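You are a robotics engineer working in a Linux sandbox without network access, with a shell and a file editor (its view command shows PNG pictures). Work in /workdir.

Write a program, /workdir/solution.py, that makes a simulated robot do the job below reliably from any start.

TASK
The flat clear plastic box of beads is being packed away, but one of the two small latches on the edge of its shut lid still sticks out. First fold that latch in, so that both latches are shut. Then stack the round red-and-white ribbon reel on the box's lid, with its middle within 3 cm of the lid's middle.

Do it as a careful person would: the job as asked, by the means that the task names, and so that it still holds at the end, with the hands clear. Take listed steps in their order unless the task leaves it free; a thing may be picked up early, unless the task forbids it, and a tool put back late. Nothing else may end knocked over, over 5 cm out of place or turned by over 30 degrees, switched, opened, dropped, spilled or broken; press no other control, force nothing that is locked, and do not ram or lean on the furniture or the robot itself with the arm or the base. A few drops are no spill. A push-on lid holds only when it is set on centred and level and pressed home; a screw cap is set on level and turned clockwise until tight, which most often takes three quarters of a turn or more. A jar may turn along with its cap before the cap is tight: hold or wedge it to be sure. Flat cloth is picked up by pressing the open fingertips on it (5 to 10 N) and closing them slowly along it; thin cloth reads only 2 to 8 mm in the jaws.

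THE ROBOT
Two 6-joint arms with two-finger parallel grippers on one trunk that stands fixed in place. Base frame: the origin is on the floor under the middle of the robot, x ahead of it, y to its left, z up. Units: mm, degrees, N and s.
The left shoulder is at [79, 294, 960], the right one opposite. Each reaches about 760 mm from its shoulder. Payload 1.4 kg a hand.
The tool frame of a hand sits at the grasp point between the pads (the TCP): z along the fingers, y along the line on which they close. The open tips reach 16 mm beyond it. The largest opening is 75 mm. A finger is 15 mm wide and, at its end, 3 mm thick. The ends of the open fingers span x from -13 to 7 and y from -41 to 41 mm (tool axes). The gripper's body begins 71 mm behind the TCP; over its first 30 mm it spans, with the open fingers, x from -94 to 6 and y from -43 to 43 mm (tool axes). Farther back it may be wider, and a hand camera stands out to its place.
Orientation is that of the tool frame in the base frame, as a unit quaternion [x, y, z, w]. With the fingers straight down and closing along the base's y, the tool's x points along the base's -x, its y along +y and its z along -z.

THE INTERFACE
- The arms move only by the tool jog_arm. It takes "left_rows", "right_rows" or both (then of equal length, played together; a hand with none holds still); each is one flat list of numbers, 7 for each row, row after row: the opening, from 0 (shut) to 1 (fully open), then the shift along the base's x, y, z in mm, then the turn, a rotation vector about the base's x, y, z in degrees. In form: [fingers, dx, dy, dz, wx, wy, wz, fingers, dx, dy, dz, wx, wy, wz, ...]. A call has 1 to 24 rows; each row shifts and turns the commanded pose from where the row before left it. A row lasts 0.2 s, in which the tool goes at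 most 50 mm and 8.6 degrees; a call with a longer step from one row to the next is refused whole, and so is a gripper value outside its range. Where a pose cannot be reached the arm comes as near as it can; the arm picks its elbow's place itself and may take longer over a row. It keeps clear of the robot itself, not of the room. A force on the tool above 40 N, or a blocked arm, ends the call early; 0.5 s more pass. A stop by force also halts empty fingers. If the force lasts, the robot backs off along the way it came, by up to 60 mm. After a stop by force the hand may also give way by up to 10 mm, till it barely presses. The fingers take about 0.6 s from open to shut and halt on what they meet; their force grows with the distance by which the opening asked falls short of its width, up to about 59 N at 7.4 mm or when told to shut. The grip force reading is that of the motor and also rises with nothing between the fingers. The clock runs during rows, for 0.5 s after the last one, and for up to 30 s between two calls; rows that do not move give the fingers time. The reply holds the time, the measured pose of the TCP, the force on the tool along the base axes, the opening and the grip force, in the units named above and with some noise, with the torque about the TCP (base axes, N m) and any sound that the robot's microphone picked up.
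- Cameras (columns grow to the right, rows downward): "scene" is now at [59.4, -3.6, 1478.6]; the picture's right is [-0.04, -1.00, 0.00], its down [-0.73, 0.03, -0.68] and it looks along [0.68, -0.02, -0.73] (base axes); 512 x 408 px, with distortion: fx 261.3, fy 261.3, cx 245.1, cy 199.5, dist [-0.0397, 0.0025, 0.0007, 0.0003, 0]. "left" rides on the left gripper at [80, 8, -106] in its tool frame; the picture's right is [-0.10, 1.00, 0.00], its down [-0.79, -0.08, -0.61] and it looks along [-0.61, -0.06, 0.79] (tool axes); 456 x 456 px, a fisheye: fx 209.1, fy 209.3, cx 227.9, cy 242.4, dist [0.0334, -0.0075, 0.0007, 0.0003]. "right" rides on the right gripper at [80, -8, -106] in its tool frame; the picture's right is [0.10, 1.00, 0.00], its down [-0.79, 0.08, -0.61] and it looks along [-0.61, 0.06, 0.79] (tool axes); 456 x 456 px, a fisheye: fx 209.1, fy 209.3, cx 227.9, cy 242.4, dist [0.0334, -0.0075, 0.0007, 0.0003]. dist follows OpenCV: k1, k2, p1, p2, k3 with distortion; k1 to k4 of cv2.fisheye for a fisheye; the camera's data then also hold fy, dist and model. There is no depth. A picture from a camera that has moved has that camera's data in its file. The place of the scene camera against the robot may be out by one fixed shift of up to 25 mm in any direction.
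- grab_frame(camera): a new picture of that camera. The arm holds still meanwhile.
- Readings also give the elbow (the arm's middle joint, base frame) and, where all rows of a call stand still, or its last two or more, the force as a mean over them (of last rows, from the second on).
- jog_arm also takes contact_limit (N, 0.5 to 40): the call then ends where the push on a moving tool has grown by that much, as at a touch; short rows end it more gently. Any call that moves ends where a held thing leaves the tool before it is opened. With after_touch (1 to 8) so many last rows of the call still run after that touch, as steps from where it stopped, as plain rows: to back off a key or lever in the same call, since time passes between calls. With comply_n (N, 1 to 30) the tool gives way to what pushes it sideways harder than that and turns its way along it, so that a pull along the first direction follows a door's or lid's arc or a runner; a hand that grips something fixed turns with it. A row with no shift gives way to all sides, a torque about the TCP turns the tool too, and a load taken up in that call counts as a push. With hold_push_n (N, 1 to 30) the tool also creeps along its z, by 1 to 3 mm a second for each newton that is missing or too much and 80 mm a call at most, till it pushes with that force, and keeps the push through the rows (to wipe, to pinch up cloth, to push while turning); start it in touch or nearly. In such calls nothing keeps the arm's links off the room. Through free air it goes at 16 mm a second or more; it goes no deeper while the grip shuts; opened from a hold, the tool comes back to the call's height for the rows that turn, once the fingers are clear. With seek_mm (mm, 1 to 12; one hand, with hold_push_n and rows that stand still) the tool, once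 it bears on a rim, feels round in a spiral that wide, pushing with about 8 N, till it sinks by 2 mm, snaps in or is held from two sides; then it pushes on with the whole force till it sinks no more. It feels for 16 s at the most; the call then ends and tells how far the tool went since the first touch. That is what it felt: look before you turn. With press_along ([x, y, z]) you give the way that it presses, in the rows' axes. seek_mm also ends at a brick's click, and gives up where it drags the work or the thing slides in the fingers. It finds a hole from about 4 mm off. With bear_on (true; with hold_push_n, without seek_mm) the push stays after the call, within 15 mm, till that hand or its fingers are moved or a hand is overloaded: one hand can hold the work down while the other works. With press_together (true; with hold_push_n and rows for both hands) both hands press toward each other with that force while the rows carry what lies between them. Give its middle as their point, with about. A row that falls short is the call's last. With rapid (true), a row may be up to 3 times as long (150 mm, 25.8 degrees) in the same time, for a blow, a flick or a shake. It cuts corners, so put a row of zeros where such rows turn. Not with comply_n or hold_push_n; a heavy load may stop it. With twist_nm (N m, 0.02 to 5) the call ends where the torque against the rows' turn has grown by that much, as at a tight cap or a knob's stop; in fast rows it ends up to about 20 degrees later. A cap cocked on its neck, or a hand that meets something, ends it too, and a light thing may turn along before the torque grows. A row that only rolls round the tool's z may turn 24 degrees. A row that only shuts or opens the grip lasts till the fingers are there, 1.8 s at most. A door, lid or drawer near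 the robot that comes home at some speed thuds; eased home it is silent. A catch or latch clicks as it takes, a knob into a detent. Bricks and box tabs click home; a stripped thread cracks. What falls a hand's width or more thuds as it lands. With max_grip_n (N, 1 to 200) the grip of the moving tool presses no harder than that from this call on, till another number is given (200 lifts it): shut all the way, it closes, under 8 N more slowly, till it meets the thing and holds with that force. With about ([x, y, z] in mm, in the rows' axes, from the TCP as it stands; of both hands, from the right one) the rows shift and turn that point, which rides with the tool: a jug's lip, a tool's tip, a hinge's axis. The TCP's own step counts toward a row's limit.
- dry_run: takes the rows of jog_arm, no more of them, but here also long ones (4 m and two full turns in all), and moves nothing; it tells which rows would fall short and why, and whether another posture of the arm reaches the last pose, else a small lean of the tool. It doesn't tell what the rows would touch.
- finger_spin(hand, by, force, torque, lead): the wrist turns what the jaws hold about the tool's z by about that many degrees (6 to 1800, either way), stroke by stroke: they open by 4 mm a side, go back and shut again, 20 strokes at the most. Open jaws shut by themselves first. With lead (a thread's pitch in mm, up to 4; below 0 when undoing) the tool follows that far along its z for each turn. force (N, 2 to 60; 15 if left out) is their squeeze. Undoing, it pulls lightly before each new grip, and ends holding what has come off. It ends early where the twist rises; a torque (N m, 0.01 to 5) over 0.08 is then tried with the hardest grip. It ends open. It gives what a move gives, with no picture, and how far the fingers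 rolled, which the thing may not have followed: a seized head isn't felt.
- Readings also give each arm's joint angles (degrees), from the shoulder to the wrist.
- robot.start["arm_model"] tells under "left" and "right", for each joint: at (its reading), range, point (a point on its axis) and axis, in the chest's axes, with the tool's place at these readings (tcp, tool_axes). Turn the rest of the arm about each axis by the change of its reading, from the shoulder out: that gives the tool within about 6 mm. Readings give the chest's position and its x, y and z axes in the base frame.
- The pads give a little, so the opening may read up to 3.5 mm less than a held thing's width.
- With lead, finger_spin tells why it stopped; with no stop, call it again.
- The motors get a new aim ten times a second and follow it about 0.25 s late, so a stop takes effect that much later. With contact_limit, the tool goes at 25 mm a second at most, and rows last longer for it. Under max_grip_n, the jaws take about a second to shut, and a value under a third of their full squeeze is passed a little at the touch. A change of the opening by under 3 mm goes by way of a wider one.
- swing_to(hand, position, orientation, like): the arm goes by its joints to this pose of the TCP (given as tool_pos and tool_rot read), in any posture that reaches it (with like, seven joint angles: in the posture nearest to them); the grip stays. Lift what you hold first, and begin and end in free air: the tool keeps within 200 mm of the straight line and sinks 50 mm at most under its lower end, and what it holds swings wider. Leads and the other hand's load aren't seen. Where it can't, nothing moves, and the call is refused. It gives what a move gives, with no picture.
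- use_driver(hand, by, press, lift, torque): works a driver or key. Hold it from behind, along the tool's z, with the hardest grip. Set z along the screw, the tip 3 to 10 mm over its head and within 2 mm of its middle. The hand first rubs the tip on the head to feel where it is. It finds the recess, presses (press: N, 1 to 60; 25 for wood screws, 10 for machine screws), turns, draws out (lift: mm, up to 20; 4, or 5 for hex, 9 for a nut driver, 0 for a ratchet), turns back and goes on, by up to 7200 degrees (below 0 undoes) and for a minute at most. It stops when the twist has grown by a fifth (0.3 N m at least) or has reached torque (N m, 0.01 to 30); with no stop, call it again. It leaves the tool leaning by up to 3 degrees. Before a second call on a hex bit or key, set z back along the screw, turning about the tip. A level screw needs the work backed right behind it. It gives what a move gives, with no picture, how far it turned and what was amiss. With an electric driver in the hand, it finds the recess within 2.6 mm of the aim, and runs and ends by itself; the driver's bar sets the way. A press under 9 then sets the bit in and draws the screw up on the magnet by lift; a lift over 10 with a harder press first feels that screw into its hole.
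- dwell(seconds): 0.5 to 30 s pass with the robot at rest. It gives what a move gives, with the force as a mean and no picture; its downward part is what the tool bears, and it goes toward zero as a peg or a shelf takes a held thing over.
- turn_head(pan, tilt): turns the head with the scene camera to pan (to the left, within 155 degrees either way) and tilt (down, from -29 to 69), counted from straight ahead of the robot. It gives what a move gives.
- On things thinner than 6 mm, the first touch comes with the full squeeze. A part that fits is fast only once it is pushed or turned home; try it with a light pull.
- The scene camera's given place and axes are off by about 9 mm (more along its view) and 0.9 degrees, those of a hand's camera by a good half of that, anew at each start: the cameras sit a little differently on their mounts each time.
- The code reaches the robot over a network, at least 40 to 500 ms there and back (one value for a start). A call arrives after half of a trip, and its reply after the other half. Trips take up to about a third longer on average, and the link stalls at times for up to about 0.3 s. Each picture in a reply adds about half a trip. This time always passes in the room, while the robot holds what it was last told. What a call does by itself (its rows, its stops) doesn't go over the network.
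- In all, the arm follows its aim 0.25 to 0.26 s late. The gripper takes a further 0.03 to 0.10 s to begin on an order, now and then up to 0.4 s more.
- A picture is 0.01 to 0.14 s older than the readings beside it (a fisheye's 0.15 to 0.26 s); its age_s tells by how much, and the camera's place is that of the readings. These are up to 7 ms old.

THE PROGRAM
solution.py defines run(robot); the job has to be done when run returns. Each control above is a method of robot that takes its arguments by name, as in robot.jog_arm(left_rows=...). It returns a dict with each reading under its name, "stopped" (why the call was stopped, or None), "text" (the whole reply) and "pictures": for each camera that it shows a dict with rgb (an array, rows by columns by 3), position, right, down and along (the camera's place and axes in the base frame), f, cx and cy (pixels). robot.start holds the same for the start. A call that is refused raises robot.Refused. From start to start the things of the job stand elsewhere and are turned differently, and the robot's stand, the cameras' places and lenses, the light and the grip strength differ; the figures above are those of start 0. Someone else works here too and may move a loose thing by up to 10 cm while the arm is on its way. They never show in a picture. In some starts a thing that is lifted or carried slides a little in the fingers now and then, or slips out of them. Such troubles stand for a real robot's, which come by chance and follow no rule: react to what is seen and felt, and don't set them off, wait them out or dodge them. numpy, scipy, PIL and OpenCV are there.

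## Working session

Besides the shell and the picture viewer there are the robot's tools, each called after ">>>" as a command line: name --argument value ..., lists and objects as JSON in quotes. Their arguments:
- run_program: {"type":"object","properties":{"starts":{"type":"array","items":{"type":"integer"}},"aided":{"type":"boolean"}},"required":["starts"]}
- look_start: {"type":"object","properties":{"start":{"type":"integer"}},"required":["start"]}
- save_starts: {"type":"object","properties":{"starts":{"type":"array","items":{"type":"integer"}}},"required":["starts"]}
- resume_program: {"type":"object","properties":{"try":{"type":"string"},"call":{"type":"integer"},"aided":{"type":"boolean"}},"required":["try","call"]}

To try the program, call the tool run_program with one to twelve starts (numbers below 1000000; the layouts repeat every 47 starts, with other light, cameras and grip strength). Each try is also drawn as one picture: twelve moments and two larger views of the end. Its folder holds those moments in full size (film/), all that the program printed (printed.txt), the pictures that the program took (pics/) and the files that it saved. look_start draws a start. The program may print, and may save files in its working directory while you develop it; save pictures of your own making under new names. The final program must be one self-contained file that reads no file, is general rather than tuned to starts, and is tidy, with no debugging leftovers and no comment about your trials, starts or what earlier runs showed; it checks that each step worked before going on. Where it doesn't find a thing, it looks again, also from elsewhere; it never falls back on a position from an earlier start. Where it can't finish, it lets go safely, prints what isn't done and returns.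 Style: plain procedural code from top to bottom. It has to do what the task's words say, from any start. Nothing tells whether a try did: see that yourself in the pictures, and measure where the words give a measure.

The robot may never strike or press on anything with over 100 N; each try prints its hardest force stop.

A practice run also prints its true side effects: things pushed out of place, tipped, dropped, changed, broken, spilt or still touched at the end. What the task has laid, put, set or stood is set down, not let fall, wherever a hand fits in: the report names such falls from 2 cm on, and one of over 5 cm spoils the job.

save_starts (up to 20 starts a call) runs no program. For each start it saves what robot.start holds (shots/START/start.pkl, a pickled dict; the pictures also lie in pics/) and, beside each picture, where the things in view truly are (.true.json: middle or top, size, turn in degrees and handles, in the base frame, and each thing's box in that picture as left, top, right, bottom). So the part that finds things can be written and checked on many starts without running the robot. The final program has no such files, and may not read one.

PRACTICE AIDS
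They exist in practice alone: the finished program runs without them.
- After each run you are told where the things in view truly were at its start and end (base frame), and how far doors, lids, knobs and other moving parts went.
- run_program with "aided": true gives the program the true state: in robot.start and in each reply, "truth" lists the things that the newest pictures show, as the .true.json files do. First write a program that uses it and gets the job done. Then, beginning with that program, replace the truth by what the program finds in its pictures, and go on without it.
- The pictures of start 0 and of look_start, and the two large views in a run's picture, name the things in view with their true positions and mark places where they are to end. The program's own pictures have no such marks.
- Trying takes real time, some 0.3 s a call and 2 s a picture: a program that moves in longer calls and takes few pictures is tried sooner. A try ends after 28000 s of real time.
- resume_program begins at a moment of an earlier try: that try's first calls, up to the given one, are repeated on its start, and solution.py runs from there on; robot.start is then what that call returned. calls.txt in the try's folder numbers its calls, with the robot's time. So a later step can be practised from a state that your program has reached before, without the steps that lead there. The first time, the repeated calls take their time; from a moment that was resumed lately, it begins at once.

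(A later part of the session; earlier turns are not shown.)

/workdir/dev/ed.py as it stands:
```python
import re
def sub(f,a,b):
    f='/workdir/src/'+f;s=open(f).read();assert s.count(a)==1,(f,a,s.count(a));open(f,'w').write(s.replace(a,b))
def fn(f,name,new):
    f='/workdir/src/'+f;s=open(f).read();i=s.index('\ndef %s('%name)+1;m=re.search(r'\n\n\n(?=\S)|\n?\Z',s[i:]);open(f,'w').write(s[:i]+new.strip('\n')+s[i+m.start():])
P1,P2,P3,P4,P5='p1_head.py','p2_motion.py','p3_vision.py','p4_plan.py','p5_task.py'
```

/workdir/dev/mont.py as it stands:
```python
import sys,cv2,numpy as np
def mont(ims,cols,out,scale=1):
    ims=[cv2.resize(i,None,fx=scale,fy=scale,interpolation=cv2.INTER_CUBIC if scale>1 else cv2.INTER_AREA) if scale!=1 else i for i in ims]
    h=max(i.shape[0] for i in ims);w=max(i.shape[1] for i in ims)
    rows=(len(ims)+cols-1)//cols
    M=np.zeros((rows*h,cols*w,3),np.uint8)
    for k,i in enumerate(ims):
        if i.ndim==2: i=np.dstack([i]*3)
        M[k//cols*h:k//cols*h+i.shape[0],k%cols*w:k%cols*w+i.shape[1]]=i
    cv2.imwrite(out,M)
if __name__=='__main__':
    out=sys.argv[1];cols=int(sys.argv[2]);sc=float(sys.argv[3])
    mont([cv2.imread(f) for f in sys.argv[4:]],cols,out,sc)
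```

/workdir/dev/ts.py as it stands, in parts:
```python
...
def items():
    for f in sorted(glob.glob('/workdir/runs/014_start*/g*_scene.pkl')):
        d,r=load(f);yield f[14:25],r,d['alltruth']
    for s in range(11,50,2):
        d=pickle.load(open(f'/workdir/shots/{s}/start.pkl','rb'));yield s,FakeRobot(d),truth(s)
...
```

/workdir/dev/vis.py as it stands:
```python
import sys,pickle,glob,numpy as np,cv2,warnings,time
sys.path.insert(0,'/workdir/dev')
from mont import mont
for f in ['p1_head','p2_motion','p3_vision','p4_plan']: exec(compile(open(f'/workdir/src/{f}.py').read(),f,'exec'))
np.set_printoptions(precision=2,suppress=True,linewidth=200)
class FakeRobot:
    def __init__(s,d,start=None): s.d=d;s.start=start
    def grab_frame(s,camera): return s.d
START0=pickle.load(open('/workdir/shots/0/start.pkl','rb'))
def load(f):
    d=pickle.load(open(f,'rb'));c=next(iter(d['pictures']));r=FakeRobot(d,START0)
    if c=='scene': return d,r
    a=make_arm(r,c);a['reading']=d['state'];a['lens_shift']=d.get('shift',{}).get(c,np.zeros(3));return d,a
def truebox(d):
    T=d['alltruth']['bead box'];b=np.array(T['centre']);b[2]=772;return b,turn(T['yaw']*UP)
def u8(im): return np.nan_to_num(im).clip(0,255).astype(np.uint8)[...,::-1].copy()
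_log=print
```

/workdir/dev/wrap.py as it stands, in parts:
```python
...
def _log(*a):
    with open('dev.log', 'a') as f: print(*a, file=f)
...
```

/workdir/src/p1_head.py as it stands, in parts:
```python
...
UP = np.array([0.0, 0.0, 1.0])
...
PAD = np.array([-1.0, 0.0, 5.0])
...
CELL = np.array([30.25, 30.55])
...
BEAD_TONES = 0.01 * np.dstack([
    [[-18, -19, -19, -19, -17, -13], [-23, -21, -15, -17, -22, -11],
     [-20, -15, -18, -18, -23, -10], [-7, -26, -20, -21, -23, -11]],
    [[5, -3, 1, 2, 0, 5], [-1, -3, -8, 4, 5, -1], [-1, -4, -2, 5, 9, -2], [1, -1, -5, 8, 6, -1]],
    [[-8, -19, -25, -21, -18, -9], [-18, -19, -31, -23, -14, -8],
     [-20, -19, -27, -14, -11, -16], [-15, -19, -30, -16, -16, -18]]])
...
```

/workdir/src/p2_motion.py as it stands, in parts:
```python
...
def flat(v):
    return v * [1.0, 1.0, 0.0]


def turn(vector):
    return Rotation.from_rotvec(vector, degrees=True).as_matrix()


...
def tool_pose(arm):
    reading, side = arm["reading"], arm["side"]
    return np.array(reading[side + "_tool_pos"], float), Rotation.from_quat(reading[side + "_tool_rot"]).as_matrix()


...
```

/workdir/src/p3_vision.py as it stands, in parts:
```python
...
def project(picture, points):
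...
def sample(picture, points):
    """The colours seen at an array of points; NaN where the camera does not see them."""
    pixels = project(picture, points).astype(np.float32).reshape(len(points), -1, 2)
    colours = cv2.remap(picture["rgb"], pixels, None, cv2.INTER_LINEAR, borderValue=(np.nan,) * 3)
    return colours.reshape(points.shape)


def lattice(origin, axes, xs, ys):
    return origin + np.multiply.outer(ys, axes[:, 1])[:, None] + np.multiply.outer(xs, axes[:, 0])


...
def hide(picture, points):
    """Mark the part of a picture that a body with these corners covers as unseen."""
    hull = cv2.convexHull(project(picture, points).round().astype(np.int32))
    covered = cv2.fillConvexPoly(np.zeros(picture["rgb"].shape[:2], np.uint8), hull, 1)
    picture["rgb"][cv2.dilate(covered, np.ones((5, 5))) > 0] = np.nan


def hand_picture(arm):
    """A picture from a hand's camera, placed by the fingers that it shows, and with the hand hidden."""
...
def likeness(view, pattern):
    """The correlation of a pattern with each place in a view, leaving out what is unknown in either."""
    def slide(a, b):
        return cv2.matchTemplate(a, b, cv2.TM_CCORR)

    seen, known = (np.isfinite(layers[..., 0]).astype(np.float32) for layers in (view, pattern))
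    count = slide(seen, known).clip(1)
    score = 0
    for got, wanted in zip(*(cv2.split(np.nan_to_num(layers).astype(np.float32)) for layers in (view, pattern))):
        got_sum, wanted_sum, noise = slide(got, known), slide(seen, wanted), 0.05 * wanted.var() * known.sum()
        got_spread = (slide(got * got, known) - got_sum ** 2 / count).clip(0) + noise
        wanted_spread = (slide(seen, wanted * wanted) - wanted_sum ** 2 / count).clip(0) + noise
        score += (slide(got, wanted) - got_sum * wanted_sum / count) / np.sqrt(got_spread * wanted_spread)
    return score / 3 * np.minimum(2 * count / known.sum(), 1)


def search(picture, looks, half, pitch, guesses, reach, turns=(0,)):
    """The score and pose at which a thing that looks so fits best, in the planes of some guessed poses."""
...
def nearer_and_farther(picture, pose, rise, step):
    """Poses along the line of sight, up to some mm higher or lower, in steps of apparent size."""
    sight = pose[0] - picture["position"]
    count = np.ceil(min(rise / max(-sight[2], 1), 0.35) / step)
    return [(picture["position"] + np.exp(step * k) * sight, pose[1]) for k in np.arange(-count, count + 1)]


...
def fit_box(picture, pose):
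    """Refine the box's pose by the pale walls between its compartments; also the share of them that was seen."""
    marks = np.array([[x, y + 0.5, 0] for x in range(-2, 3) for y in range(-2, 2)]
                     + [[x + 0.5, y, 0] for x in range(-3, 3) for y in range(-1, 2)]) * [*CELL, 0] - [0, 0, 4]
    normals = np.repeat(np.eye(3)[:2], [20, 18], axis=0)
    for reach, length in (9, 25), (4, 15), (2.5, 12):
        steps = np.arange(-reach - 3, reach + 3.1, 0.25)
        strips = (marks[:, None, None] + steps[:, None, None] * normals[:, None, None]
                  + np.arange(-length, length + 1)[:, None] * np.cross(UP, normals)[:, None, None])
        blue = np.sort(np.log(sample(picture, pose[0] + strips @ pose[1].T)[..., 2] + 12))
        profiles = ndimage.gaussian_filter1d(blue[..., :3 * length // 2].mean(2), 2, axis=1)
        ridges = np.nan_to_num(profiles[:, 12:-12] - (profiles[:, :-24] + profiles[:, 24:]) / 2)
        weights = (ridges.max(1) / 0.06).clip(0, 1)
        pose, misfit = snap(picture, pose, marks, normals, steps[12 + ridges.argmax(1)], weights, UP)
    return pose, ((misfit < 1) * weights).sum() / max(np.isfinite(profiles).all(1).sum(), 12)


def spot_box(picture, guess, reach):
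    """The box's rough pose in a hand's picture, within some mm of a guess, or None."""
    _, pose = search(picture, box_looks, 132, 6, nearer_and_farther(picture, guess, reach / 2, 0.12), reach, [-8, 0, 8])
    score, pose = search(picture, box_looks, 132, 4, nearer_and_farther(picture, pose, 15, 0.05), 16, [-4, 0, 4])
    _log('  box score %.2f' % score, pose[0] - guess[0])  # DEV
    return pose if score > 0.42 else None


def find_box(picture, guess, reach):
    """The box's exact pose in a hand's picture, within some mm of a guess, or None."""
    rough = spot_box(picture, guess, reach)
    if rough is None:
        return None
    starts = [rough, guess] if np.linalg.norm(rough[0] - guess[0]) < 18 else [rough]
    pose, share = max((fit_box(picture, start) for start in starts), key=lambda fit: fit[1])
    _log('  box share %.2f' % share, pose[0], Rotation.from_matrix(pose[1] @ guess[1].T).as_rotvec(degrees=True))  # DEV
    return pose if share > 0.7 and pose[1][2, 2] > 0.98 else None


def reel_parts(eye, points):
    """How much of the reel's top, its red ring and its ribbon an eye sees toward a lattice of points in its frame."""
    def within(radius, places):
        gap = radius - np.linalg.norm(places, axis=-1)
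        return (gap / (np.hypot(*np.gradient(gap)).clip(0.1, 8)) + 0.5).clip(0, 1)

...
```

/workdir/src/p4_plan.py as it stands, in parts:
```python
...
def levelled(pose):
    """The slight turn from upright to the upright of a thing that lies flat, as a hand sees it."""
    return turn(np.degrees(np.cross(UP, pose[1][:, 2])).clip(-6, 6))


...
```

View /tmp/m.png

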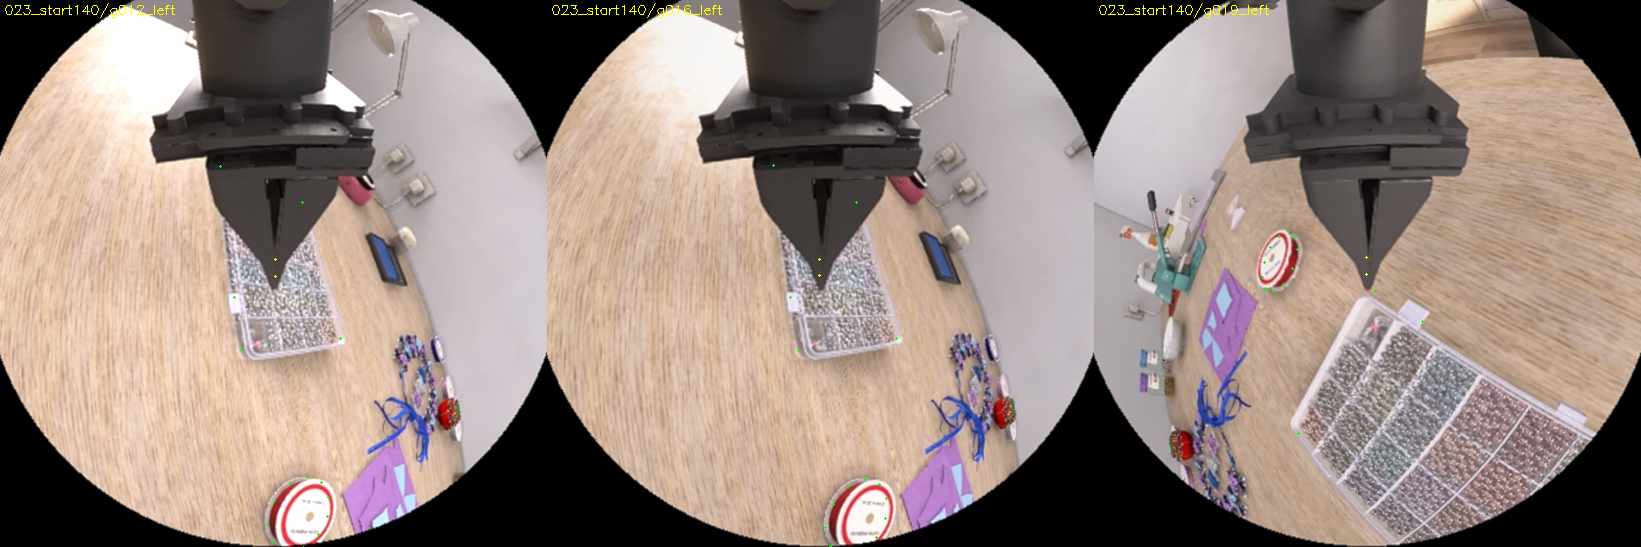

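```bash
cd /workdir/dev; cat > tbox.py <<'E'
import vis,os
from vis import *
vis._log=lambda *a:L.append(a)
fs=[f for f in sorted(glob.glob('/workdir/runs/0[1-9]*/g*t.pkl')) if f[14:17]>='015' and f[14:17] not in('017','018','021') and '016_start13' not in f and '016_start4' not in f]
REF=pickle.load(open('ref.pkl','rb')) if os.path.exists('ref.pkl') else {}
part=int(sys.argv[1]);occl=len(sys.argv)>2 and int(sys.argv[2]);rng=np.random.default_rng(abs(part));n=0;sh=[];t0=time.time()
for f in fs[part%2::2] if part>=0 else fs:
    if f in REF and (REF[f] is None or part<0): continue
    d,a=load(f);w=d['who'];L=[]
    if not('approach_wall' in w or 'inspect' in w or 'view_box' in w or ('drag' in w and 'reel' not in w)) or 'bead box' not in d['alltruth']: REF[f]=None;continue
    a['clarity']=1;p=hand_picture(a);g=truebox(d)
    if part<0:
        best=(None,0,0)
        for k in range(30):
            r=fit_box(p,(g[0]+rng.normal(0,min(k,9),3),g[1]));s=search(p,box_looks,132,4,[r[0]],0)[0]
            if r[1]+2*s>best[1]+2*best[2]: best=(*r,s)
            if best[1]>.95 and best[2]>.66: break
        REF[f]=best;print(f[14:],best[1:],best[0][0]-g[0]) if best[1]<.95 or best[2]<.6 else 0;continue
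    ref=REF[f][0];low=tool_pose(a)[0][2]-ref[0][2]<45
    if occl:
        R=ref[1]@turn(rng.uniform(0,360)*UP);q=dict(p,rgb=p['rgb'].copy());hide(q,lattice(ref[0],R,np.linspace(10,110,5),np.linspace(-110,110,5)).reshape(-1,3))
        v=np.isfinite(sample(q,lattice(*ref,np.linspace(-90,90,12),np.linspace(-60,60,8)))).mean()
        if v<.3: continue
        p=q
    guess=(ref[0]+rng.normal(0,4,3),ref[1]@turn(rng.normal(0,1,3))) if low else (ref[0]+rng.normal(0,11,3),g[1]@turn(rng.normal(0,1.5)*UP))
    r=find_box(p,guess,18 if low else 54);n+=1
    if r is None or np.linalg.norm(r[0]-ref[0])>(5 if occl else 3): print(f[14:],low,(guess[0]-ref[0]).round(),None if r is None else (r[0]-ref[0]).round(1),[l[0].strip() for l in L])
    else: sh.append(float(L[-1][0].split()[-1]))
if part<0: pickle.dump(REF,open('ref.pkl','wb'))
else: print(n,'shares',np.sort(sh)[:8],'%.1fs each'%((time.time()-t0)/n))
E
cat > tb2.sh <<'E'
export OMP_NUM_THREADS=1; cd /workdir/dev; (python3 tbox.py 0 $1 > /tmp/b0.txt 2>&1 & python3 tbox.py 1 $1 > /tmp/b1.txt 2>&1; wait); cat /tmp/b0.txt /tmp/b1.txt
E
rm ref.pkl; python3 tbox.py -1; sh tb2.sh 1
python3 - <<'E'
import sys;sys.path.insert(0,'/workdir/dev')
from vis import *
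REF=pickle.load(open('/workdir/dev/ref.pkl','rb'));E=[]
for f,r in REF.items():
    if r is None: continue
    d,a=load(f);g=truebox(d);E.append([*(r[0][0]-g[0]),*Rotation.from_matrix(r[0][1]@g[1].T).as_rotvec(degrees=True)])
E=np.array(E);print(E.mean(0),E.std(0),E.min(0),E.max(0))
E
```

```text
016_start34/g032_right.pkl (np.float64(0.6946555689761513), np.float32(0.75399834)) [ 3.24  6.53 15.3 ]
016_start34/g034_right.pkl (np.float64(0.7134518874318976), np.float32(0.47240773)) [-10.2    3.14  19.66]
016_start34/g054_right.pkl (np.float64(0.4452885292671822), np.float32(0.72864217)) [ 9.69  2.94 12.81]
016_start34/g148_right.pkl (np.float64(0.44112861156463623), np.float32(0.5970776)) [ 4.57 10.89 19.51]
016_start34/g157_right.pkl (np.float64(0.521151206072639), np.float32(0.580128)) [ 9.25 -4.36 14.23]
016_start34/g159_right.pkl (np.float64(0.4671325122608858), np.float32(0.6526076)) [ 2.44  1.89 19.63]
020_start13/g008_left.pkl (np.float64(0.7569918381540399), np.float32(0.72145337)) [ -3.91  -0.35 -19.99]
020_start13/g010_left.pkl (np.float64(0.6861398094578793), np.float32(0.7192753)) [ -4.54  -3.88 -21.68]
020_start13/g012_left.pkl (np.float64(0.5106120862458882), np.float32(0.5927364)) [ -1.54  -7.54 -17.28]
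020_start13/g026_left.pkl (np.float64(0.6003033989354184), np.float32(0.67113847)) [ -3.66   2.72 -20.7 ]
022_start30/g017_left.pkl (np.float64(1.0285714285714285), np.float32(0.57497615)) [-3.34 -4.43  8.85]
023_start114/g016_right.pkl (np.float64(0.6279482590524774), np.float32(0.64327)) [ 1.49  0.1  15.97]
023_start124/g043_left.pkl (np.float64(0.4855354710629112), np.float32(0.71044683)) [11.35 12.45  2.77]
023_start140/g012_left.pkl (np.float64(1.0714285714285714), np.float32(0.5613082)) [ 2.61 -4.61  8.61]
023_start140/g016_left.pkl (np.float64(1.3072483356182392), np.float32(0.5706541)) [ 4.38 -3.27  9.62]
016_start34/g034_right.pkl True [-5. -3. -2.] [15.7  3.5  2.8] ['box score 0.69', 'box share 0.98']
016_start34/g067_right.pkl True [ 8.  1. -3.] [ 21.4   1.4 -16.6] ['box score 0.64', 'box share 0.82']
016_start34/g102_right.pkl False [ 6. 11. -2.] None ['box score 0.61', 'box share 0.43']
016_start34/g146_right.pkl False [9. 9. 1.] None ['box score 0.63', 'box share 0.52']
016_start34/g157_right.pkl False [ -8. -16.   3.] [-8.5 16.   7.4] ['box score 0.51', 'box share 1.00']
016_start8/g022_left.pkl False [-16.   3.  -1.] None ['box score 0.56', 'box share 0.54']
016_start8/g060_left.pkl False [12.  1. 10.] None ['box score 0.41']
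020_start13/g026_left.pkl False [ 6. -0. -6.] [-3.5 -3.3 -1.3] ['box score 0.77', 'box share 1.06']
022_start43/g018_left.pkl False [ 2. -0. 12.] None ['box score 0.54', 'box share 0.86']
022_start43/g035_left.pkl False [ 9. -7.  2.] None ['box score 0.63', 'box share 0.44']
023_start114/g016_right.pkl True [-0.  0. -3.] [ 2.2 10.4 -4.2] ['box score 0.66', 'box share 1.00']
023_start124/g023_left.pkl False [  3. -14.   9.] None ['box score 0.45', 'box share 0.61']
75 shares [0.92 0.99 0.99 1.   1.   1.   1.   1.  ] 0.4s each
015_start7/g015_left.pkl True [-3. -1.  0.] None ['box score 0.49', 'box share 0.50']
016_start34/g054_right.pkl False [ 10.  -0. -14.] [-3.2  5.2  5.6] ['box score 0.58', 'box share 1.08']
016_start34/g148_right.pkl True [ 2. -4. -6.] None ['box score 0.47', 'box share 0.56']
016_start34/g159_right.pkl True [-1.  3.  0.] None ['box score 0.66', 'box share 0.44']
016_start34/g182_left.pkl True [-5.  2. -3.] None ['box score 0.62', 'box share 0.62']
016_start6/g013_right.pkl True [ 0. -4. -4.] None ['box score 0.50', 'box share 0.42']
016_start8/g024_left.pkl True [ 1. -9. -0.] None ['box score 0.61', 'box share 0.64']
016_start8/g109_left.pkl False [-12.   4.  -7.] None ['box score 0.56', 'box share 0.85']
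020_start13/g012_left.pkl True [-3. -2. -5.] [-4.5 -4.3 -3.5] ['box score 0.70', 'box share 1.00']
022_start30/g008_left.pkl False [-18.  20.  -7.] None ['box score 0.56', 'box share 0.87']
022_start39/g008_left.pkl False [-8.  7. -5.] None ['box score 0.59', 'box share 0.81']
022_start43/g009_left.pkl False [-11.   0. -15.] [-4.3 -6.6 11.6] ['box score 0.66', 'box share 0.74']
023_start115/g013_left.pkl True [-2. -1. -2.] None ['box score 0.48', 'box share 0.70']
023_start128/g011_left.pkl False [13.  0.  5.] None ['box score 0.56', 'box share 0.55']
023_start128/g022_left.pkl False [-0.  5. 18.] None ['box score 0.47', 'box share 0.61']
023_start137/g023_left.pkl True [-5.  2.  3.] None ['box score 0.50', 'box share 0.62']
71 shares [0.83 0.92 0.95 0.99 1.   1.   1.   1.  ] 0.4s each
[ 0.78 -0.16  5.37 -0.01 -0.91 -0.51] [4.85 5.45 7.21 2.28 1.66 1.68] [-10.2  -15.44 -21.68  -7.85  -7.93  -4.12] [16.23 14.68 20.87  9.7   6.02  4.85]
```

```bash
cd /workdir/dev; python3 - <<'E'
from ed import *
sub(P3,"np.minimum(2 * count / known.sum(), 1)","np.minimum(3 * count / known.sum(), 1)")
fn(P3,'find_box','''
def find_box(picture, guess, reach):
    """The box's exact pose in a hand's picture, within some mm of a guess, or None."""
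    planes = nearer_and_farther(picture, guess, reach / 2, 0.05)
    starts = [search(picture, box_looks, 132, 4, [plane], reach, [-4, 0, 4])[1] for plane in planes]
    best, found = 0, None
    for start in [guess, *starts]:
        pose, share = fit_box(picture, start)
        score, _ = search(picture, box_looks, 132, 4, [pose], 0)
        twist = np.degrees(Rotation.from_matrix(pose[1] @ guess[1].T).magnitude())
        if share > 0.8 and score > 0.42 and twist < 14 and share + 2 * score > best:
            best, found = share + 2 * score, pose
            _best = share, score, twist  # DEV
    _log('  box none') if found is None else _log('  box score %.2f share %.2f' % (_best[1], _best[0]), found[0], found[0] - guess[0], round(_best[2]))  # DEV
    return found
''')
sub(P3,"return pose, ((misfit < 1) * weights).sum() / max(np.isfinite(profiles).all(1).sum(), 12)","in_view = np.isfinite(profiles).all(1)\n    return pose, ((misfit < 1) * weights)[in_view].sum() / max(in_view.sum(), 9)")
s=open('tbox.py').read()
s=s.replace("""        best=(None,0,0)
        for k in range(30):""","""        best=(None,0,0);r=find_box(p,g,54)
        if r: r=fit_box(p,r);best=(*r,search(p,box_looks,132,4,[r[0]],0)[0])
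        for k in range(0 if best[1]>.95 else 30):""")
open('tbox.py','w').write(s)
E
rm ref.pkl; python3 tbox.py -1; sh tb2.sh 1; sh tb2.sh 0
```

```text
020_start13/g008_left.pkl (np.float64(0.9473684210526315), np.float32(0.7569739)) [ -5.    -1.01 -20.59]
022_start30/g017_left.pkl (np.float64(1.0), np.float32(0.5721066)) [-3.33 -4.53  8.72]
022_start43/g035_left.pkl (np.float64(0.9444444444444444), np.float32(0.67159194)) [ 1.91 -2.97  2.29]
023_start128/g024_left.pkl (np.float64(0.9411764705882353), np.float32(0.7353409)) [-2.53  3.81  7.24]
023_start140/g012_left.pkl (np.float64(1.0), np.float32(0.57725424)) [ 4.57 -4.09  7.01]
023_start140/g016_left.pkl (np.float64(0.9980062484741211), np.float32(0.57303625)) [ 3.86 -3.43  9.71]
75 shares [0.97 0.98 0.99 0.99 1.   1.   1.   1.  ] 0.6s each
016_start8/g012_left.pkl True [ 2. -2. -1.] None ['box none']
71 shares [0.89 0.94 0.99 0.99 0.99 0.99 1.   1.  ] 0.6s each
79 shares [0.94 0.94 0.97 0.98 0.99 0.99 0.99 1.  ] 0.8s each
77 shares [0.95 0.97 0.97 0.97 0.99 0.99 1.   1.  ] 0.7s each
```

```bash
cd /workdir/dev; cat > theld.py <<'E'
import vis
from vis import *
vis._log=lambda *a:L.append(a)
ims=[]
for f in sorted(glob.glob('/workdir/runs/0[1-9]*/g*t.pkl')):
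    if f[14:17]<sys.argv[1]: continue
    d,a=load(f);w=d['who'];o=a['reading'][a['side']+'_opening']
    if 'carry_reel' not in w or not 60<o<73.5 or 'bead box' not in d['alltruth']: continue
    a['clarity']=1;p=hand_picture(a);g=truebox(d);t,R=tool_pose(a)
    if np.linalg.norm(flat(t-g[0]))>60: continue
    hide(p,np.array(t+R@PAD+np.r_[(c:=37*turn(np.outer(np.arange(0,360,15),UP))[:,0]),c-16*UP]));L=[]
    r=spot_box(p,g,30);s=L[-1];r2=find_box(p,g,30);s2=L[-1];L=[]
    for k in range(4): spot_box(p,(g[0]+turn(90*k*UP)@[90,0,0],g[1]),30)
    print(f[14:],'tilt %.0f'%np.degrees(np.arccos(-R[2,2])),*s,'|',s2[0],*s2[2:],'| null',[l[0].split()[-1] for l in L])
    ims.append(u8(p['rgb'])[::-1,::-1])
mont(ims[-8:],4,'/tmp/m.png',.8)
E
python3 theld.py 016
```

```text
016_start34/g215_right.pkl tilt 53   box score 0.27 [-35.99   1.98  21.09] |   box none | null ['0.19', '0.26', '0.26', '0.21']
016_start6/g044_left.pkl tilt 22   box score 0.55 [-0.9   4.53 -5.44] |   box score 0.53 share 1.00 [-1.05  6.42 -2.82] 3 | null ['0.18', '0.19', '0.27', '0.24']
016_start8/g136_right.pkl tilt 53   box score 0.27 [ 23.29  81.29 -20.62] |   box none | null ['0.19', '0.19', '0.20', '0.25']
020_start1/g049_left.pkl tilt 48   box score 0.70 [1.6  6.23 6.16] |   box score 0.70 share 0.97 [5.54 2.62 3.56] 3 | null ['0.67', '0.51', '0.41', '0.47']
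020_start13/g038_left.pkl tilt 53   box score 0.21 [ -3.35 -11.39  -4.62] |   box none | null ['0.40', '0.18', '0.23', '0.27']
020_start4/g034_left.pkl tilt 48   box score 0.66 [3.44 2.29 6.84] |   box score 0.67 share 1.00 [ 3.66 -0.15  6.54] 2 | null ['0.64', '0.41', '0.41', '0.50']
023_start113/g050_right.pkl tilt 31   box score 0.72 [-0.71 -2.97  4.45] |   box score 0.73 share 1.00 [ 0.46 -1.98  2.8 ] 2 | null ['0.41', '0.45', '0.24', '0.40']
023_start115/g059_left.pkl tilt 37   box score 0.74 [-0.81  6.37  3.76] |   box score 0.73 share 1.00 [1.99 2.69 3.32] 1 | null ['0.50', '0.34', '0.20', '0.39']
023_start124/g082_left.pkl tilt 36   box score 0.71 [ 0.84 -4.33 14.07] |   box score 0.73 share 1.00 [ 0.12 -5.48 13.11] 5 | null ['0.59', '0.34', '0.32', '0.31']
023_start128/g120_left.pkl tilt 40   box score 0.64 [-3.03  1.88  8.12] |   box score 0.64 share 1.00 [-0.46  0.42  7.73] 1 | null ['0.50', '0.26', '0.32', '0.36']
023_start137/g110_left.pkl tilt 48   box score 0.61 [-0.12 -6.86  4.17] |   box score 0.61 share 1.00 [-0.07 -2.8   6.32] 1 | null ['0.52', '0.28', '0.36', '0.50']
023_start140/g076_left.pkl tilt 59   box score 0.47 [-15.92   1.22  10.85] |   box score 0.43 share 0.92 [ 4.79 -1.45  8.31] 2 | null ['0.47', '0.30', '0.22', '0.42']
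023_start99/g052_left.pkl tilt 42   box score 0.60 [-1.18  0.29  8.24] |   box score 0.59 share 0.96 [5.99 0.11 9.16] 3 | null ['0.56', '0.33', '0.36', '0.42']
```

View /tmp/m.png

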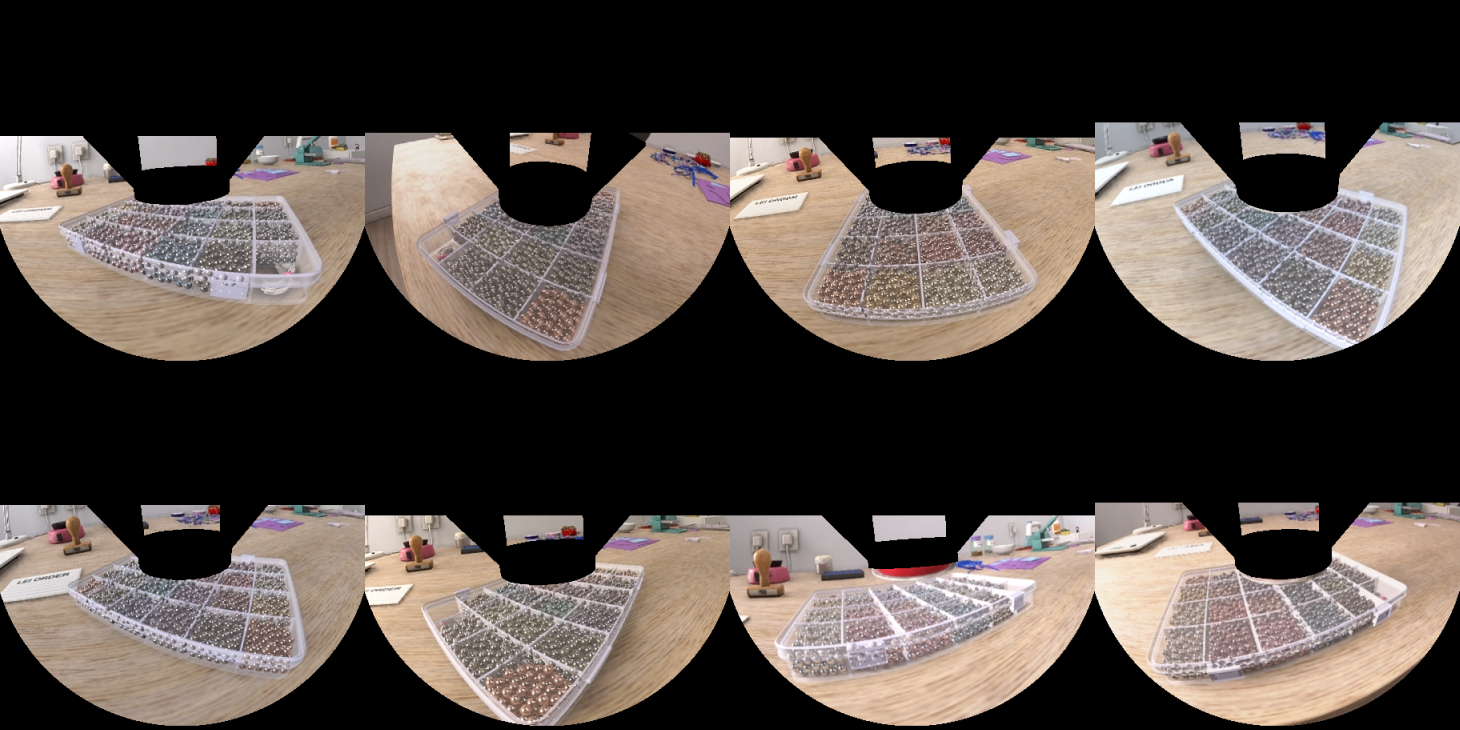

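```bash
cd /workdir; python3 dev/cam.py /tmp/m.png 4 0.9 0,100,456,456 runs/016_start34/g215_right.pkl runs/016_start8/g136_right.pkl runs/020_start13/g038_left.pkl runs/023_start114/g038_right.pkl; grep -E '^(214) ' runs/016_start34/dev.log | cut -c1-250;  grep -E '^(135) ' runs/016_start8/dev.log | cut -c1-250;  grep -A6 -E '^(37) ' runs/020_start13/dev.log | cut -c1-250; grep -A12 -E '^(74) ' runs/023_start140/dev.log | cut -c1-250
```

```text
214 397.1 r stack_reel>carry_reel [612.5, 117.9, 820.8] F [-10.0, -8.2, -0.2] o 70.6 23.1 | -0.0 [637.0, 118.0, 760.0] -141.0 [620.0, 109.0, 796.0] 7
135 295.5 r stack_reel>carry_reel [554.1, 187.2, 823.0] F [-10.4, -11.2, 1.3] o 70.7 24.1 | -0.0 [579.0, 191.0, 760.0] -106.0 [563.0, 176.0, 796.0] 8
37 63.3 l stack_reel>carry_reel [724.7, 113.4, 792.5] F [-1.6, 0.0, 1.3] o 70.9 22.6 | -0.0 [740.0, 101.0, 760.0] 27.0 [723.0, 112.0, 799.0] 9
38 GRAB left stack_reel>carry_reel>hand_picture
  box score 0.48 [ 12.8 -13.9  -1.9]
39 66.8 l stack_reel>carry_reel [735.4, 98.6, 780.7] F [4.6, -1.1, 2.0] o 70.9 22.8 | -0.0 [740.0, 101.0, 760.0] 27.0 [728.0, 100.0, 788.0] 12
  set down [-1.9  1.7  8.4]
40 68.2 l stack_reel>carry_reel>let_go>set_grip [734.0, 99.2, 775.3] F [0.4, -0.1, 0.7] o 75.1 0.0 | -0.0 [740.0, 101.0, 760.0] 27.0 [729.0, 100.0, 781.0] 0
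41 72.0 l stack_reel>carry_reel>let_go [720.6, 103.9, 816.8] F [8.4, -3.6, -3.8] o 75.1 0.1 | -0.0 [740.0, 101.0, 760.0] 27.0 [729.0, 100.0, 781.0] 0
74 153.4 l stack_reel>carry_reel>move_exactly [517.0, -99.7, 818.1] F [-2.7, 2.4, -2.7] o 70.4 23.2 | -0.0 [737.0, 71.0, 760.0] 91.0 [520.0, -94.0, 798.0] 1
75 157.3 l stack_reel>carry_reel [735.6, 69.3, 823.8] F [8.6, -2.9, -1.2] o 70.4 22.7 | -0.0 [737.0, 71.0, 760.0] 91.0 [737.0, 69.0, 805.0] 9
76 GRAB left stack_reel>carry_reel>hand_picture
  box score 0.49 [-18.1   5.8  -0.6]
77 161.8 l stack_reel>carry_reel [720.1, 72.9, 805.0] F [6.6, -1.6, 0.6] o 70.4 22.7 | -0.0 [737.0, 71.0, 760.0] 91.0 [723.0, 74.0, 787.0] 10
  set down [ 5.6 -2.3  6. ]
78 163.1 l stack_reel>carry_reel>let_go>set_grip [718.6, 72.2, 800.4] F [-3.5, 1.3, 1.5] o 75.0 0.0 | -0.0 [737.0, 71.0, 760.0] 91.0 [724.0, 74.0, 781.0] 0
79 165.4 l stack_reel>carry_reel>let_go [705.8, 76.2, 844.8] F [-1.6, 0.2, -2.1] o 75.0 0.1 | -0.0 [737.0, 71.0, 760.0] 91.0 [724.0, 74.0, 781.0] 0
80 169.9 l stack_reel>survey>park>travel [302.8, 410.3, 965.9] F [3.0, 0.2, -0.2] o 75.0 0.1 | -0.0 [737.0, 71.0, 760.0] 91.0 [724.0, 74.0, 781.0] 0
81 GRAB scene stack_reel>survey
SURVEY reel 0.56 box 0.64 [748.  69. 766.] [739.  66. 773.] 90
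STACK True [13.8 -0.7 -0. ]
```

View /tmp/m.png

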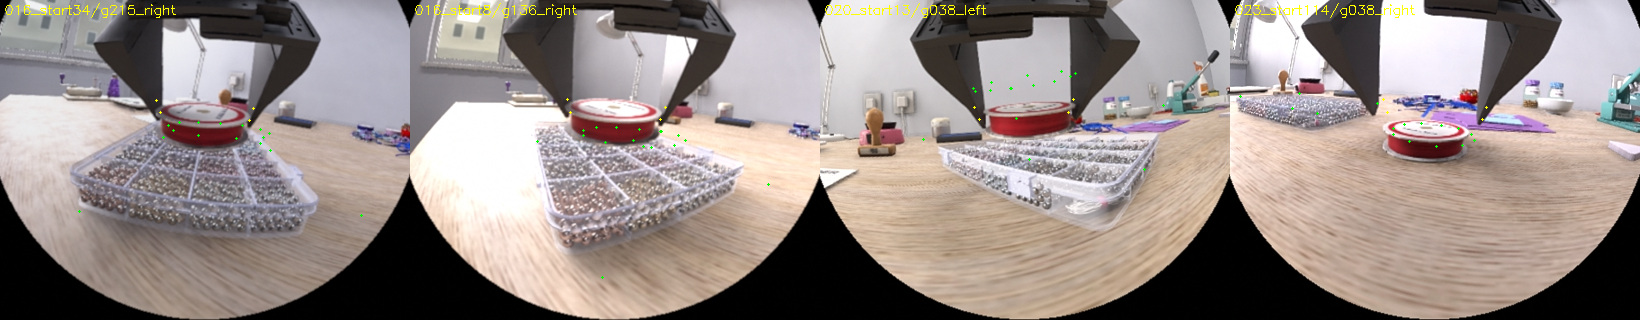

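```bash
cd /workdir/dev; python3 - <<'E'
from ed import *
import re
s=open('/workdir/src/'+P3).read()
for name in 'nearer_and_farther','spot_box':
    i=s.index('def %s('%name);j=s.index('\n\n\ndef ',i)+3;s=s[:i]+s[j:]
open('/workdir/src/'+P3,'w').write(s)
sub(P3,"""    planes = nearer_and_farther(picture, guess, reach / 2, 0.05)
    starts = [search(picture, box_looks, 132, 4, [plane], reach, [-4, 0, 4])[1] for plane in planes]
""","""    planes = [(guess[0] + rise * UP, guess[1]) for rise in np.linspace(-reach, reach, 9) / 2]
    starts = [search(picture, box_looks, 132, 4, [plane], reach, [-4, 0, 4])[1] for plane in planes]
""")
s=open('theld.py').read()
i=s.index('    r=spot_box');j=s.index('    ims.append')
s=s[:i]+'''    rc=np.array(d['alltruth']['ribbon reel']['centre']);dz=(t+R@PAD)[2]-rc[2]-8;g=(g[0]+dz*UP,g[1]);out=[]
    for k in range(6):
        r=find_box(p,(g[0]+(k>0)*rng.normal(0,6,3),g[1]@turn(rng.normal(0,1.5,3))),30);out.append('None' if r is None else '%s%s'%(L[-1][0][12:].replace(' share',''),(r[0]-g[0]).round().astype(int)))
    print(f[14:],'tilt %.0f dz %.0f'%(np.degrees(np.arccos(-R[2,2])),dz),*out)
'''+s[j:]
s=s.replace('ims=[]','ims=[];rng=np.random.default_rng(0)')
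open('theld.py','w').write(s)
E
python3 theld.py 016; sh tb2.sh 1; sh tb2.sh 0
```

```text
016_start34/g215_right.pkl tilt 53 dz 15 None None None None None None
016_start6/g044_left.pkl tilt 22 dz -7 0.53 1.00[-1  6  4] 0.53 1.00[-1  6  4] 0.53 1.00[-1  6  4] 0.53 1.00[-1  6  4] 0.53 1.00[-1  6  4] 0.53 1.00[-1  6  4]
016_start8/g136_right.pkl tilt 53 dz 19 None None None None None None
020_start1/g049_left.pkl tilt 48 dz 2 0.70 0.97[5 3 2] 0.70 0.97[6 3 2] 0.70 0.97[6 3 2] 0.70 0.97[6 3 2] 0.70 0.97[6 3 2] 0.70 0.97[6 3 2]
020_start13/g038_left.pkl tilt 53 dz -17 None None None None None None
020_start4/g034_left.pkl tilt 48 dz 5 0.67 1.00[4 0 2] 0.67 1.00[4 0 2] 0.66 1.00[4 0 2] 0.67 1.00[4 0 2] 0.67 1.00[4 0 2] 0.67 1.00[4 0 2]
023_start113/g050_right.pkl tilt 31 dz 3 0.73 1.00[ 0 -2 -1] 0.73 1.00[ 0 -2 -1] 0.73 1.00[ 1 -2 -1] 0.73 1.00[ 1 -2 -1] 0.73 1.00[ 0 -2 -1] 0.73 1.00[ 0 -2 -1]
023_start115/g059_left.pkl tilt 37 dz 2 0.73 1.00[2 3 2] 0.73 1.00[2 3 2] 0.73 1.00[2 3 2] 0.73 1.00[2 3 2] 0.73 1.00[2 3 2] 0.73 1.00[2 3 2]
023_start124/g082_left.pkl tilt 36 dz 12 0.73 1.00[ 0 -6  1] 0.73 1.00[ 0 -5  1] 0.73 1.00[ 0 -5  1] 0.73 1.00[ 0 -5  1] 0.73 1.00[ 0 -6  1] 0.73 1.00[ 0 -5  1]
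023_start128/g120_left.pkl tilt 40 dz 5 0.64 1.00[0 0 3] 0.64 1.00[-1  1  3] 0.64 1.00[0 0 2] 0.64 1.00[0 0 3] 0.64 1.00[-1  0  3] 0.64 1.00[0 0 3]
023_start137/g110_left.pkl tilt 48 dz 4 0.61 1.00[ 0 -3  2] 0.61 1.00[ 0 -3  2] 0.61 1.00[ 0 -3  2] 0.61 1.00[ 0 -3  2] 0.61 1.00[ 0 -3  2] 0.61 1.00[ 0 -3  2]
023_start140/g076_left.pkl tilt 59 dz 10 0.43 0.92[ 5 -1 -2] 0.43 0.92[ 5 -1 -2] 0.43 0.92[ 5 -2 -2] 0.43 0.92[ 5 -1 -2] 0.43 0.92[ 5 -2 -2] 0.43 0.92[ 5 -1 -2]
023_start99/g052_left.pkl tilt 42 dz 12 0.59 0.96[ 6  0 -2] 0.59 0.96[ 6  0 -3] 0.59 0.96[ 6  0 -3] 0.59 0.96[ 6  0 -3] 0.59 0.96[ 6  0 -3] 0.59 0.96[ 6  0 -2]
016_start34/g067_right.pkl True [ 8.  1. -3.] [ 20.6   1.3 -16. ] ['box score 0.60 share 0.91']
75 shares [0.98 0.99 0.99 0.99 1.   1.   1.   1.  ] 0.9s each
016_start8/g012_left.pkl True [ 2. -2. -1.] None ['box none']
023_start140/g019_left.pkl True [ 3. -5. -2.] [  1.6  -1.7 -10.4] ['box score 0.69 share 0.87']
71 shares [0.89 0.94 0.99 0.99 0.99 0.99 1.   1.  ] 1.0s each
79 shares [0.94 0.94 0.98 0.99 0.99 0.99 1.   1.  ] 0.9s each
77 shares [0.95 0.97 0.97 0.99 0.99 1.   1.   1.  ] 0.9s each
```

```bash
cd /workdir/dev; cp ../src/p3_vision.py /tmp/p3_before.py; python3 - <<'E'
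from ed import *
fn(P3,'box_looks','''
def box_looks(eye, points):
    """The tones that an eye sees at a lattice of points on the lid's plane, in the box's frame."""
    layers = (points + np.multiply.outer([6, 11, 16], points - eye) / max(eye[2], 1))[..., :2]
    column, row = np.moveaxis((layers[0] / CELL + [3, 2]).clip(0, [5, 3]).astype(int), -1, 0)
    outside = (abs(layers) - CELL * [3, 2]).max(-1, keepdims=True).min(0)
    pattern = BEAD_TONES[row, column] * (([0, 0, 5] - outside) / 4 + 0.5).clip(0, 1)
    return np.where(outside < 16, cv2.GaussianBlur(pattern, (0, 0), 0.8), np.nan)
''')
E
python3 theld.py 016 | cut -c1-130; cat ts.py
```

```text
016_start34/g215_right.pkl tilt 53 dz 15 None None None None None None
016_start6/g044_left.pkl tilt 22 dz -7 0.53 1.00[-1  6  4] 0.53 1.00[-1  6  4] 0.53 1.00[-1  6  4] 0.53 1.00[-1  6  4] 0.53 1.00[-
016_start8/g136_right.pkl tilt 53 dz 19 None None None None None None
020_start1/g049_left.pkl tilt 48 dz 2 0.69 0.97[6 3 2] 0.69 0.97[6 3 2] 0.69 0.97[6 3 2] 0.69 0.97[6 3 2] 0.69 0.97[6 3 2] 0.69 0.
020_start13/g038_left.pkl tilt 53 dz -17 None None None None None None
020_start4/g034_left.pkl tilt 48 dz 5 0.66 1.00[4 0 2] 0.66 1.00[4 0 2] 0.66 1.00[4 0 2] 0.66 1.00[4 0 2] 0.66 1.00[4 0 2] 0.66 1.
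023_start113/g050_right.pkl tilt 31 dz 3 0.73 1.00[ 0 -2 -1] 0.73 1.00[ 0 -2 -1] 0.73 1.00[ 0 -2 -1] 0.73 1.00[ 1 -2 -1] 0.73 1.00
023_start115/g059_left.pkl tilt 37 dz 2 0.73 1.00[2 3 2] 0.73 1.00[2 3 2] 0.73 1.00[2 3 2] 0.73 1.00[2 3 2] 0.73 1.00[2 3 2] 0.73 
023_start124/g082_left.pkl tilt 36 dz 12 0.72 1.00[ 0 -6  1] 0.72 1.00[ 0 -6  1] 0.72 1.00[ 0 -5  1] 0.72 1.00[ 0 -6  1] 0.72 1.00
023_start128/g120_left.pkl tilt 40 dz 5 0.63 1.00[0 0 3] 0.63 1.00[0 0 2] 0.63 1.00[0 0 2] 0.63 1.00[0 0 2] 0.63 1.00[0 0 2] 0.63 
023_start137/g110_left.pkl tilt 48 dz 4 0.61 1.00[ 0 -3  2] 0.61 1.00[ 0 -3  2] 0.61 1.00[ 0 -3  2] 0.61 1.00[ 0 -3  2] 0.61 1.00[
023_start140/g076_left.pkl tilt 59 dz 10 0.47 0.92[ 5 -1 -2] 0.47 0.92[ 5 -2 -2] 0.47 0.92[ 5 -1 -2] 0.47 0.92[ 5 -2 -2] 0.47 0.92
023_start99/g052_left.pkl tilt 42 dz 12 0.62 0.96[ 6  0 -2] 0.62 0.96[ 6  0 -3] 0.62 0.96[ 6  0 -3] 0.62 0.96[ 6  0 -3] 0.62 0.96[
from vis import *
from summ2 import truth
import os
ims=[]
def items():
    for f in sorted(glob.glob('/workdir/runs/014_start*/g*_scene.pkl')):
        d,r=load(f);yield f[14:25],r,d['alltruth']
    for s in range(11,50,2):
        d=pickle.load(open(f'/workdir/shots/{s}/start.pkl','rb'));yield s,FakeRobot(d),truth(s)
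for s,r,T in items():
    t0=time.time();p=take_picture(r,'scene')
    sr,reel=search(p,reel_looks,48,3,[(np.array([400,0,766.]),np.eye(3))],500)
    sr2,reel=search(p,reel_looks,48,2,[reel],20)
    hide(p,reel[0]+turn(np.outer(np.arange(0,360,20),UP))[:,0]*40-5*UP)
    sr3,_=search(p,reel_looks,48,3,[(np.array([400,0,766.]),np.eye(3))],500)
    sb,box=search(p,box_looks,132,6,[(np.array([400,0,773.]),np.eye(3))],500,np.arange(0,360,10))
    sb2,box=search(p,box_looks,132,3,[box],15,np.arange(-6,7,1.5))
    sb3,_=search(p,box_looks,132,3,[box],15,180+np.arange(-6,7,3))
    print(s,'reel %.2f %.2f other %.2f'%(sr,sr2,sr3),(reel[0]-T['ribbon reel']['centre'])[:2],'box %.2f %.2f flip %.2f'%(sb,sb2,sb3),(box[0]-T['bead box']['centre'])[:2].round(),round(wrap(heading(box[1][:,0])-T['bead box']['yaw'])),round(time.time()-t0,1))
```

```bash
cd /workdir/dev; cat > t.py <<'E'
import vis
from vis import *
ims=[]
for f,f0 in [('016_start34/g215_right','016_start34/g159_right'),('016_start8/g136_right',None),('020_start13/g038_left','020_start13/g026_left')]:
    d,a=load('/workdir/runs/%s.pkl'%f);a['clarity']=1;p=hand_picture(a);g=truebox(d);t,R=tool_pose(a)
    hide(p,np.array(t+R@PAD+np.r_[(c:=37*turn(np.outer(np.arange(0,360,15),UP))[:,0]),c-16*UP]))
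    rc=np.array(d['alltruth']['ribbon reel']['centre']);dz=(t+R@PAD)[2]-rc[2]-8;g=(g[0]+dz*UP,g[1]);print(f,a['lens_shift'])
    if f0:
        r=pickle.load(open('ref.pkl','rb'))['/workdir/runs/%s.pkl'%f0][0];g=(g[0],levelled(r)@g[1]);print(r[1][:,2])
    best=None
    for rise in np.linspace(-15,15,9):
        s,st=search(p,box_looks,132,4,[(g[0]+rise*UP,g[1])],30,[-4,0,4]);pose,sh=fit_box(p,st);sc=search(p,box_looks,132,4,[pose],0)[0]
        print('%.2f'%s,st[0]-g[0],'share %.2f score %.2f'%(sh,sc),pose[0]-g[0],Rotation.from_matrix(pose[1]@g[1].T).as_rotvec(degrees=True))
        if best is None or sh+2*sc>best[0]: best=sh+2*sc,pose
    im=cv2.resize(u8(p['rgb']),None,fx=2,fy=2)
    for q in project(p,lattice(best[1][0]-4*UP,best[1][1],CELL[0]*np.arange(-3,4),CELL[1]*np.arange(-2,3))).reshape(-1,2): cv2.circle(im,tuple(int(v) for v in q*2+1),2,(0,255,0),-1)
    ims.append(im[::-1,::-1][340:760,130:800])
mont(ims,3,'/tmp/m.png',.8)
E
python3 t.py
```

```text
016_start34/g215_right [ 1.5 -0.7 -5.9]
[-0.02 -0.05  1.  ]
0.19 [ 18.81 -10.5  -15.27] share 0.35 score 0.11 [ -3.61 -20.63  -8.68] [-2.24  3.81 -1.06]
0.19 [ -0.59  -5.62 -11.56] share 0.48 score 0.18 [ 22.72   2.99 -21.51] [-0.98 -4.94 -8.3 ]
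0.18 [-9.32 -7.54 -8.04] share 0.26 score 0.19 [-17.11 -15.16  -3.61] [-4.71  1.74 -8.44]
0.20 [-15.11  18.63  -3.  ] share 0.45 score 0.19 [-27.6    0.14   2.15] [-1.62  0.34 -0.49]
0.25 [-15.7   13.01   0.45] share 0.58 score 0.20 [-17.31   8.92   2.42] [-2.17 -0.83 -1.16]
0.30 [ 2.36 22.47  4.97] share 0.79 score 0.26 [ 4.08 22.33  4.01] [ 0.78  0.36 -2.44]
0.38 [-6.97 14.93  8.18] share 0.93 score 0.29 [-3.94 16.87  4.19] [ 0.84 -0.37 -2.21]
0.34 [-16.29   7.4   11.39] share 0.93 score 0.27 [-3.82 16.7   4.16] [ 0.77 -0.36 -2.4 ]
0.32 [-28.13   2.96  14.73] share 0.42 score 0.22 [-17.89  -5.46  12.29] [ -4.64  -2.56 -16.01]
016_start8/g136_right [ 1.5 -0.7 -2.2]
0.16 [-15.41 -24.71 -15.  ] share 0.36 score 0.15 [-18.08 -20.   -15.57] [-2.14 -1.44 -7.38]
0.13 [ -4.38  13.74 -11.25] share 0.39 score 0.13 [-21.22  -5.54  -2.53] [-1.36  1.89  3.71]
0.16 [-9.33 11.   -7.5 ] share 0.33 score 0.15 [-19.44  -1.44  -3.92] [0.21 2.31 5.33]
0.18 [-9.9  -5.48 -3.75] share 0.76 score 0.18 [-16.02 -10.86   0.06] [ 1.71 -2.34 -0.71]
0.16 [-15.95 -12.07   0.  ] share 0.43 score 0.18 [-21.9  -15.9    2.23] [ 3.42 -1.75  2.55]
0.20 [ 0.03 29.12  3.75] share 0.46 score 0.24 [-8.71 27.03  6.55] [-1.23 -2.19 -3.88]
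0.26 [ 0.03 29.12  7.5 ] share 0.43 score 0.17 [-12.53  26.53   5.13] [-2.09  2.41 10.76]
0.24 [-23.07   6.62  11.25] share 0.35 score 0.22 [-32.27  -8.81  13.76] [-2.62  2.35 -5.49]
0.24 [-26.38  -4.92  15.  ] share 0.44 score 0.28 [-43.13 -13.31  16.31] [ 0.48  4.12 12.57]
020_start13/g038_left [ 1.2  4.5 -6. ]
[ 0.06 -0.08  1.  ]
0.15 [ 28.54   5.64 -16.35] share 0.54 score 0.10 [ 50.98  -5.31 -24.42] [ 3.93 -1.14  0.92]
0.17 [ 24.93  12.73 -11.83] share 0.35 score 0.14 [ 42.17   8.95 -18.17] [-1.43  1.71 -1.14]
0.27 [28.58 -3.28 -9.55] share 0.52 score 0.21 [ 32.42   0.07 -10.9 ] [-2.69  1.27 -7.49]
0.34 [28.58 -3.28 -5.8 ] share 0.36 score 0.27 [10.71  0.2  -0.75] [-2.68  2.38 -4.31]
0.42 [ 21.51 -15.84  -2.58] share 0.77 score 0.42 [11.76  0.39  3.  ] [ 0.88 -0.83 -2.29]
0.44 [3.56 1.82 3.67] share 0.85 score 0.41 [10.62  1.31  3.51] [ 1.03 -0.91 -1.96]
0.36 [-14.34  10.56   9.22] share 0.85 score 0.42 [10.94  1.18  3.4 ] [ 1.01 -0.9  -2.05]
0.18 [-19.75  21.2   14.14] share 0.85 score 0.41 [10.58  1.49  3.56] [ 1.08 -0.95 -1.82]
0.08 [-24.98  -3.82  16.27] share 0.62 score -0.06 [-40.57   4.44  22.45] [-2.45 -0.23 -3.54]
```

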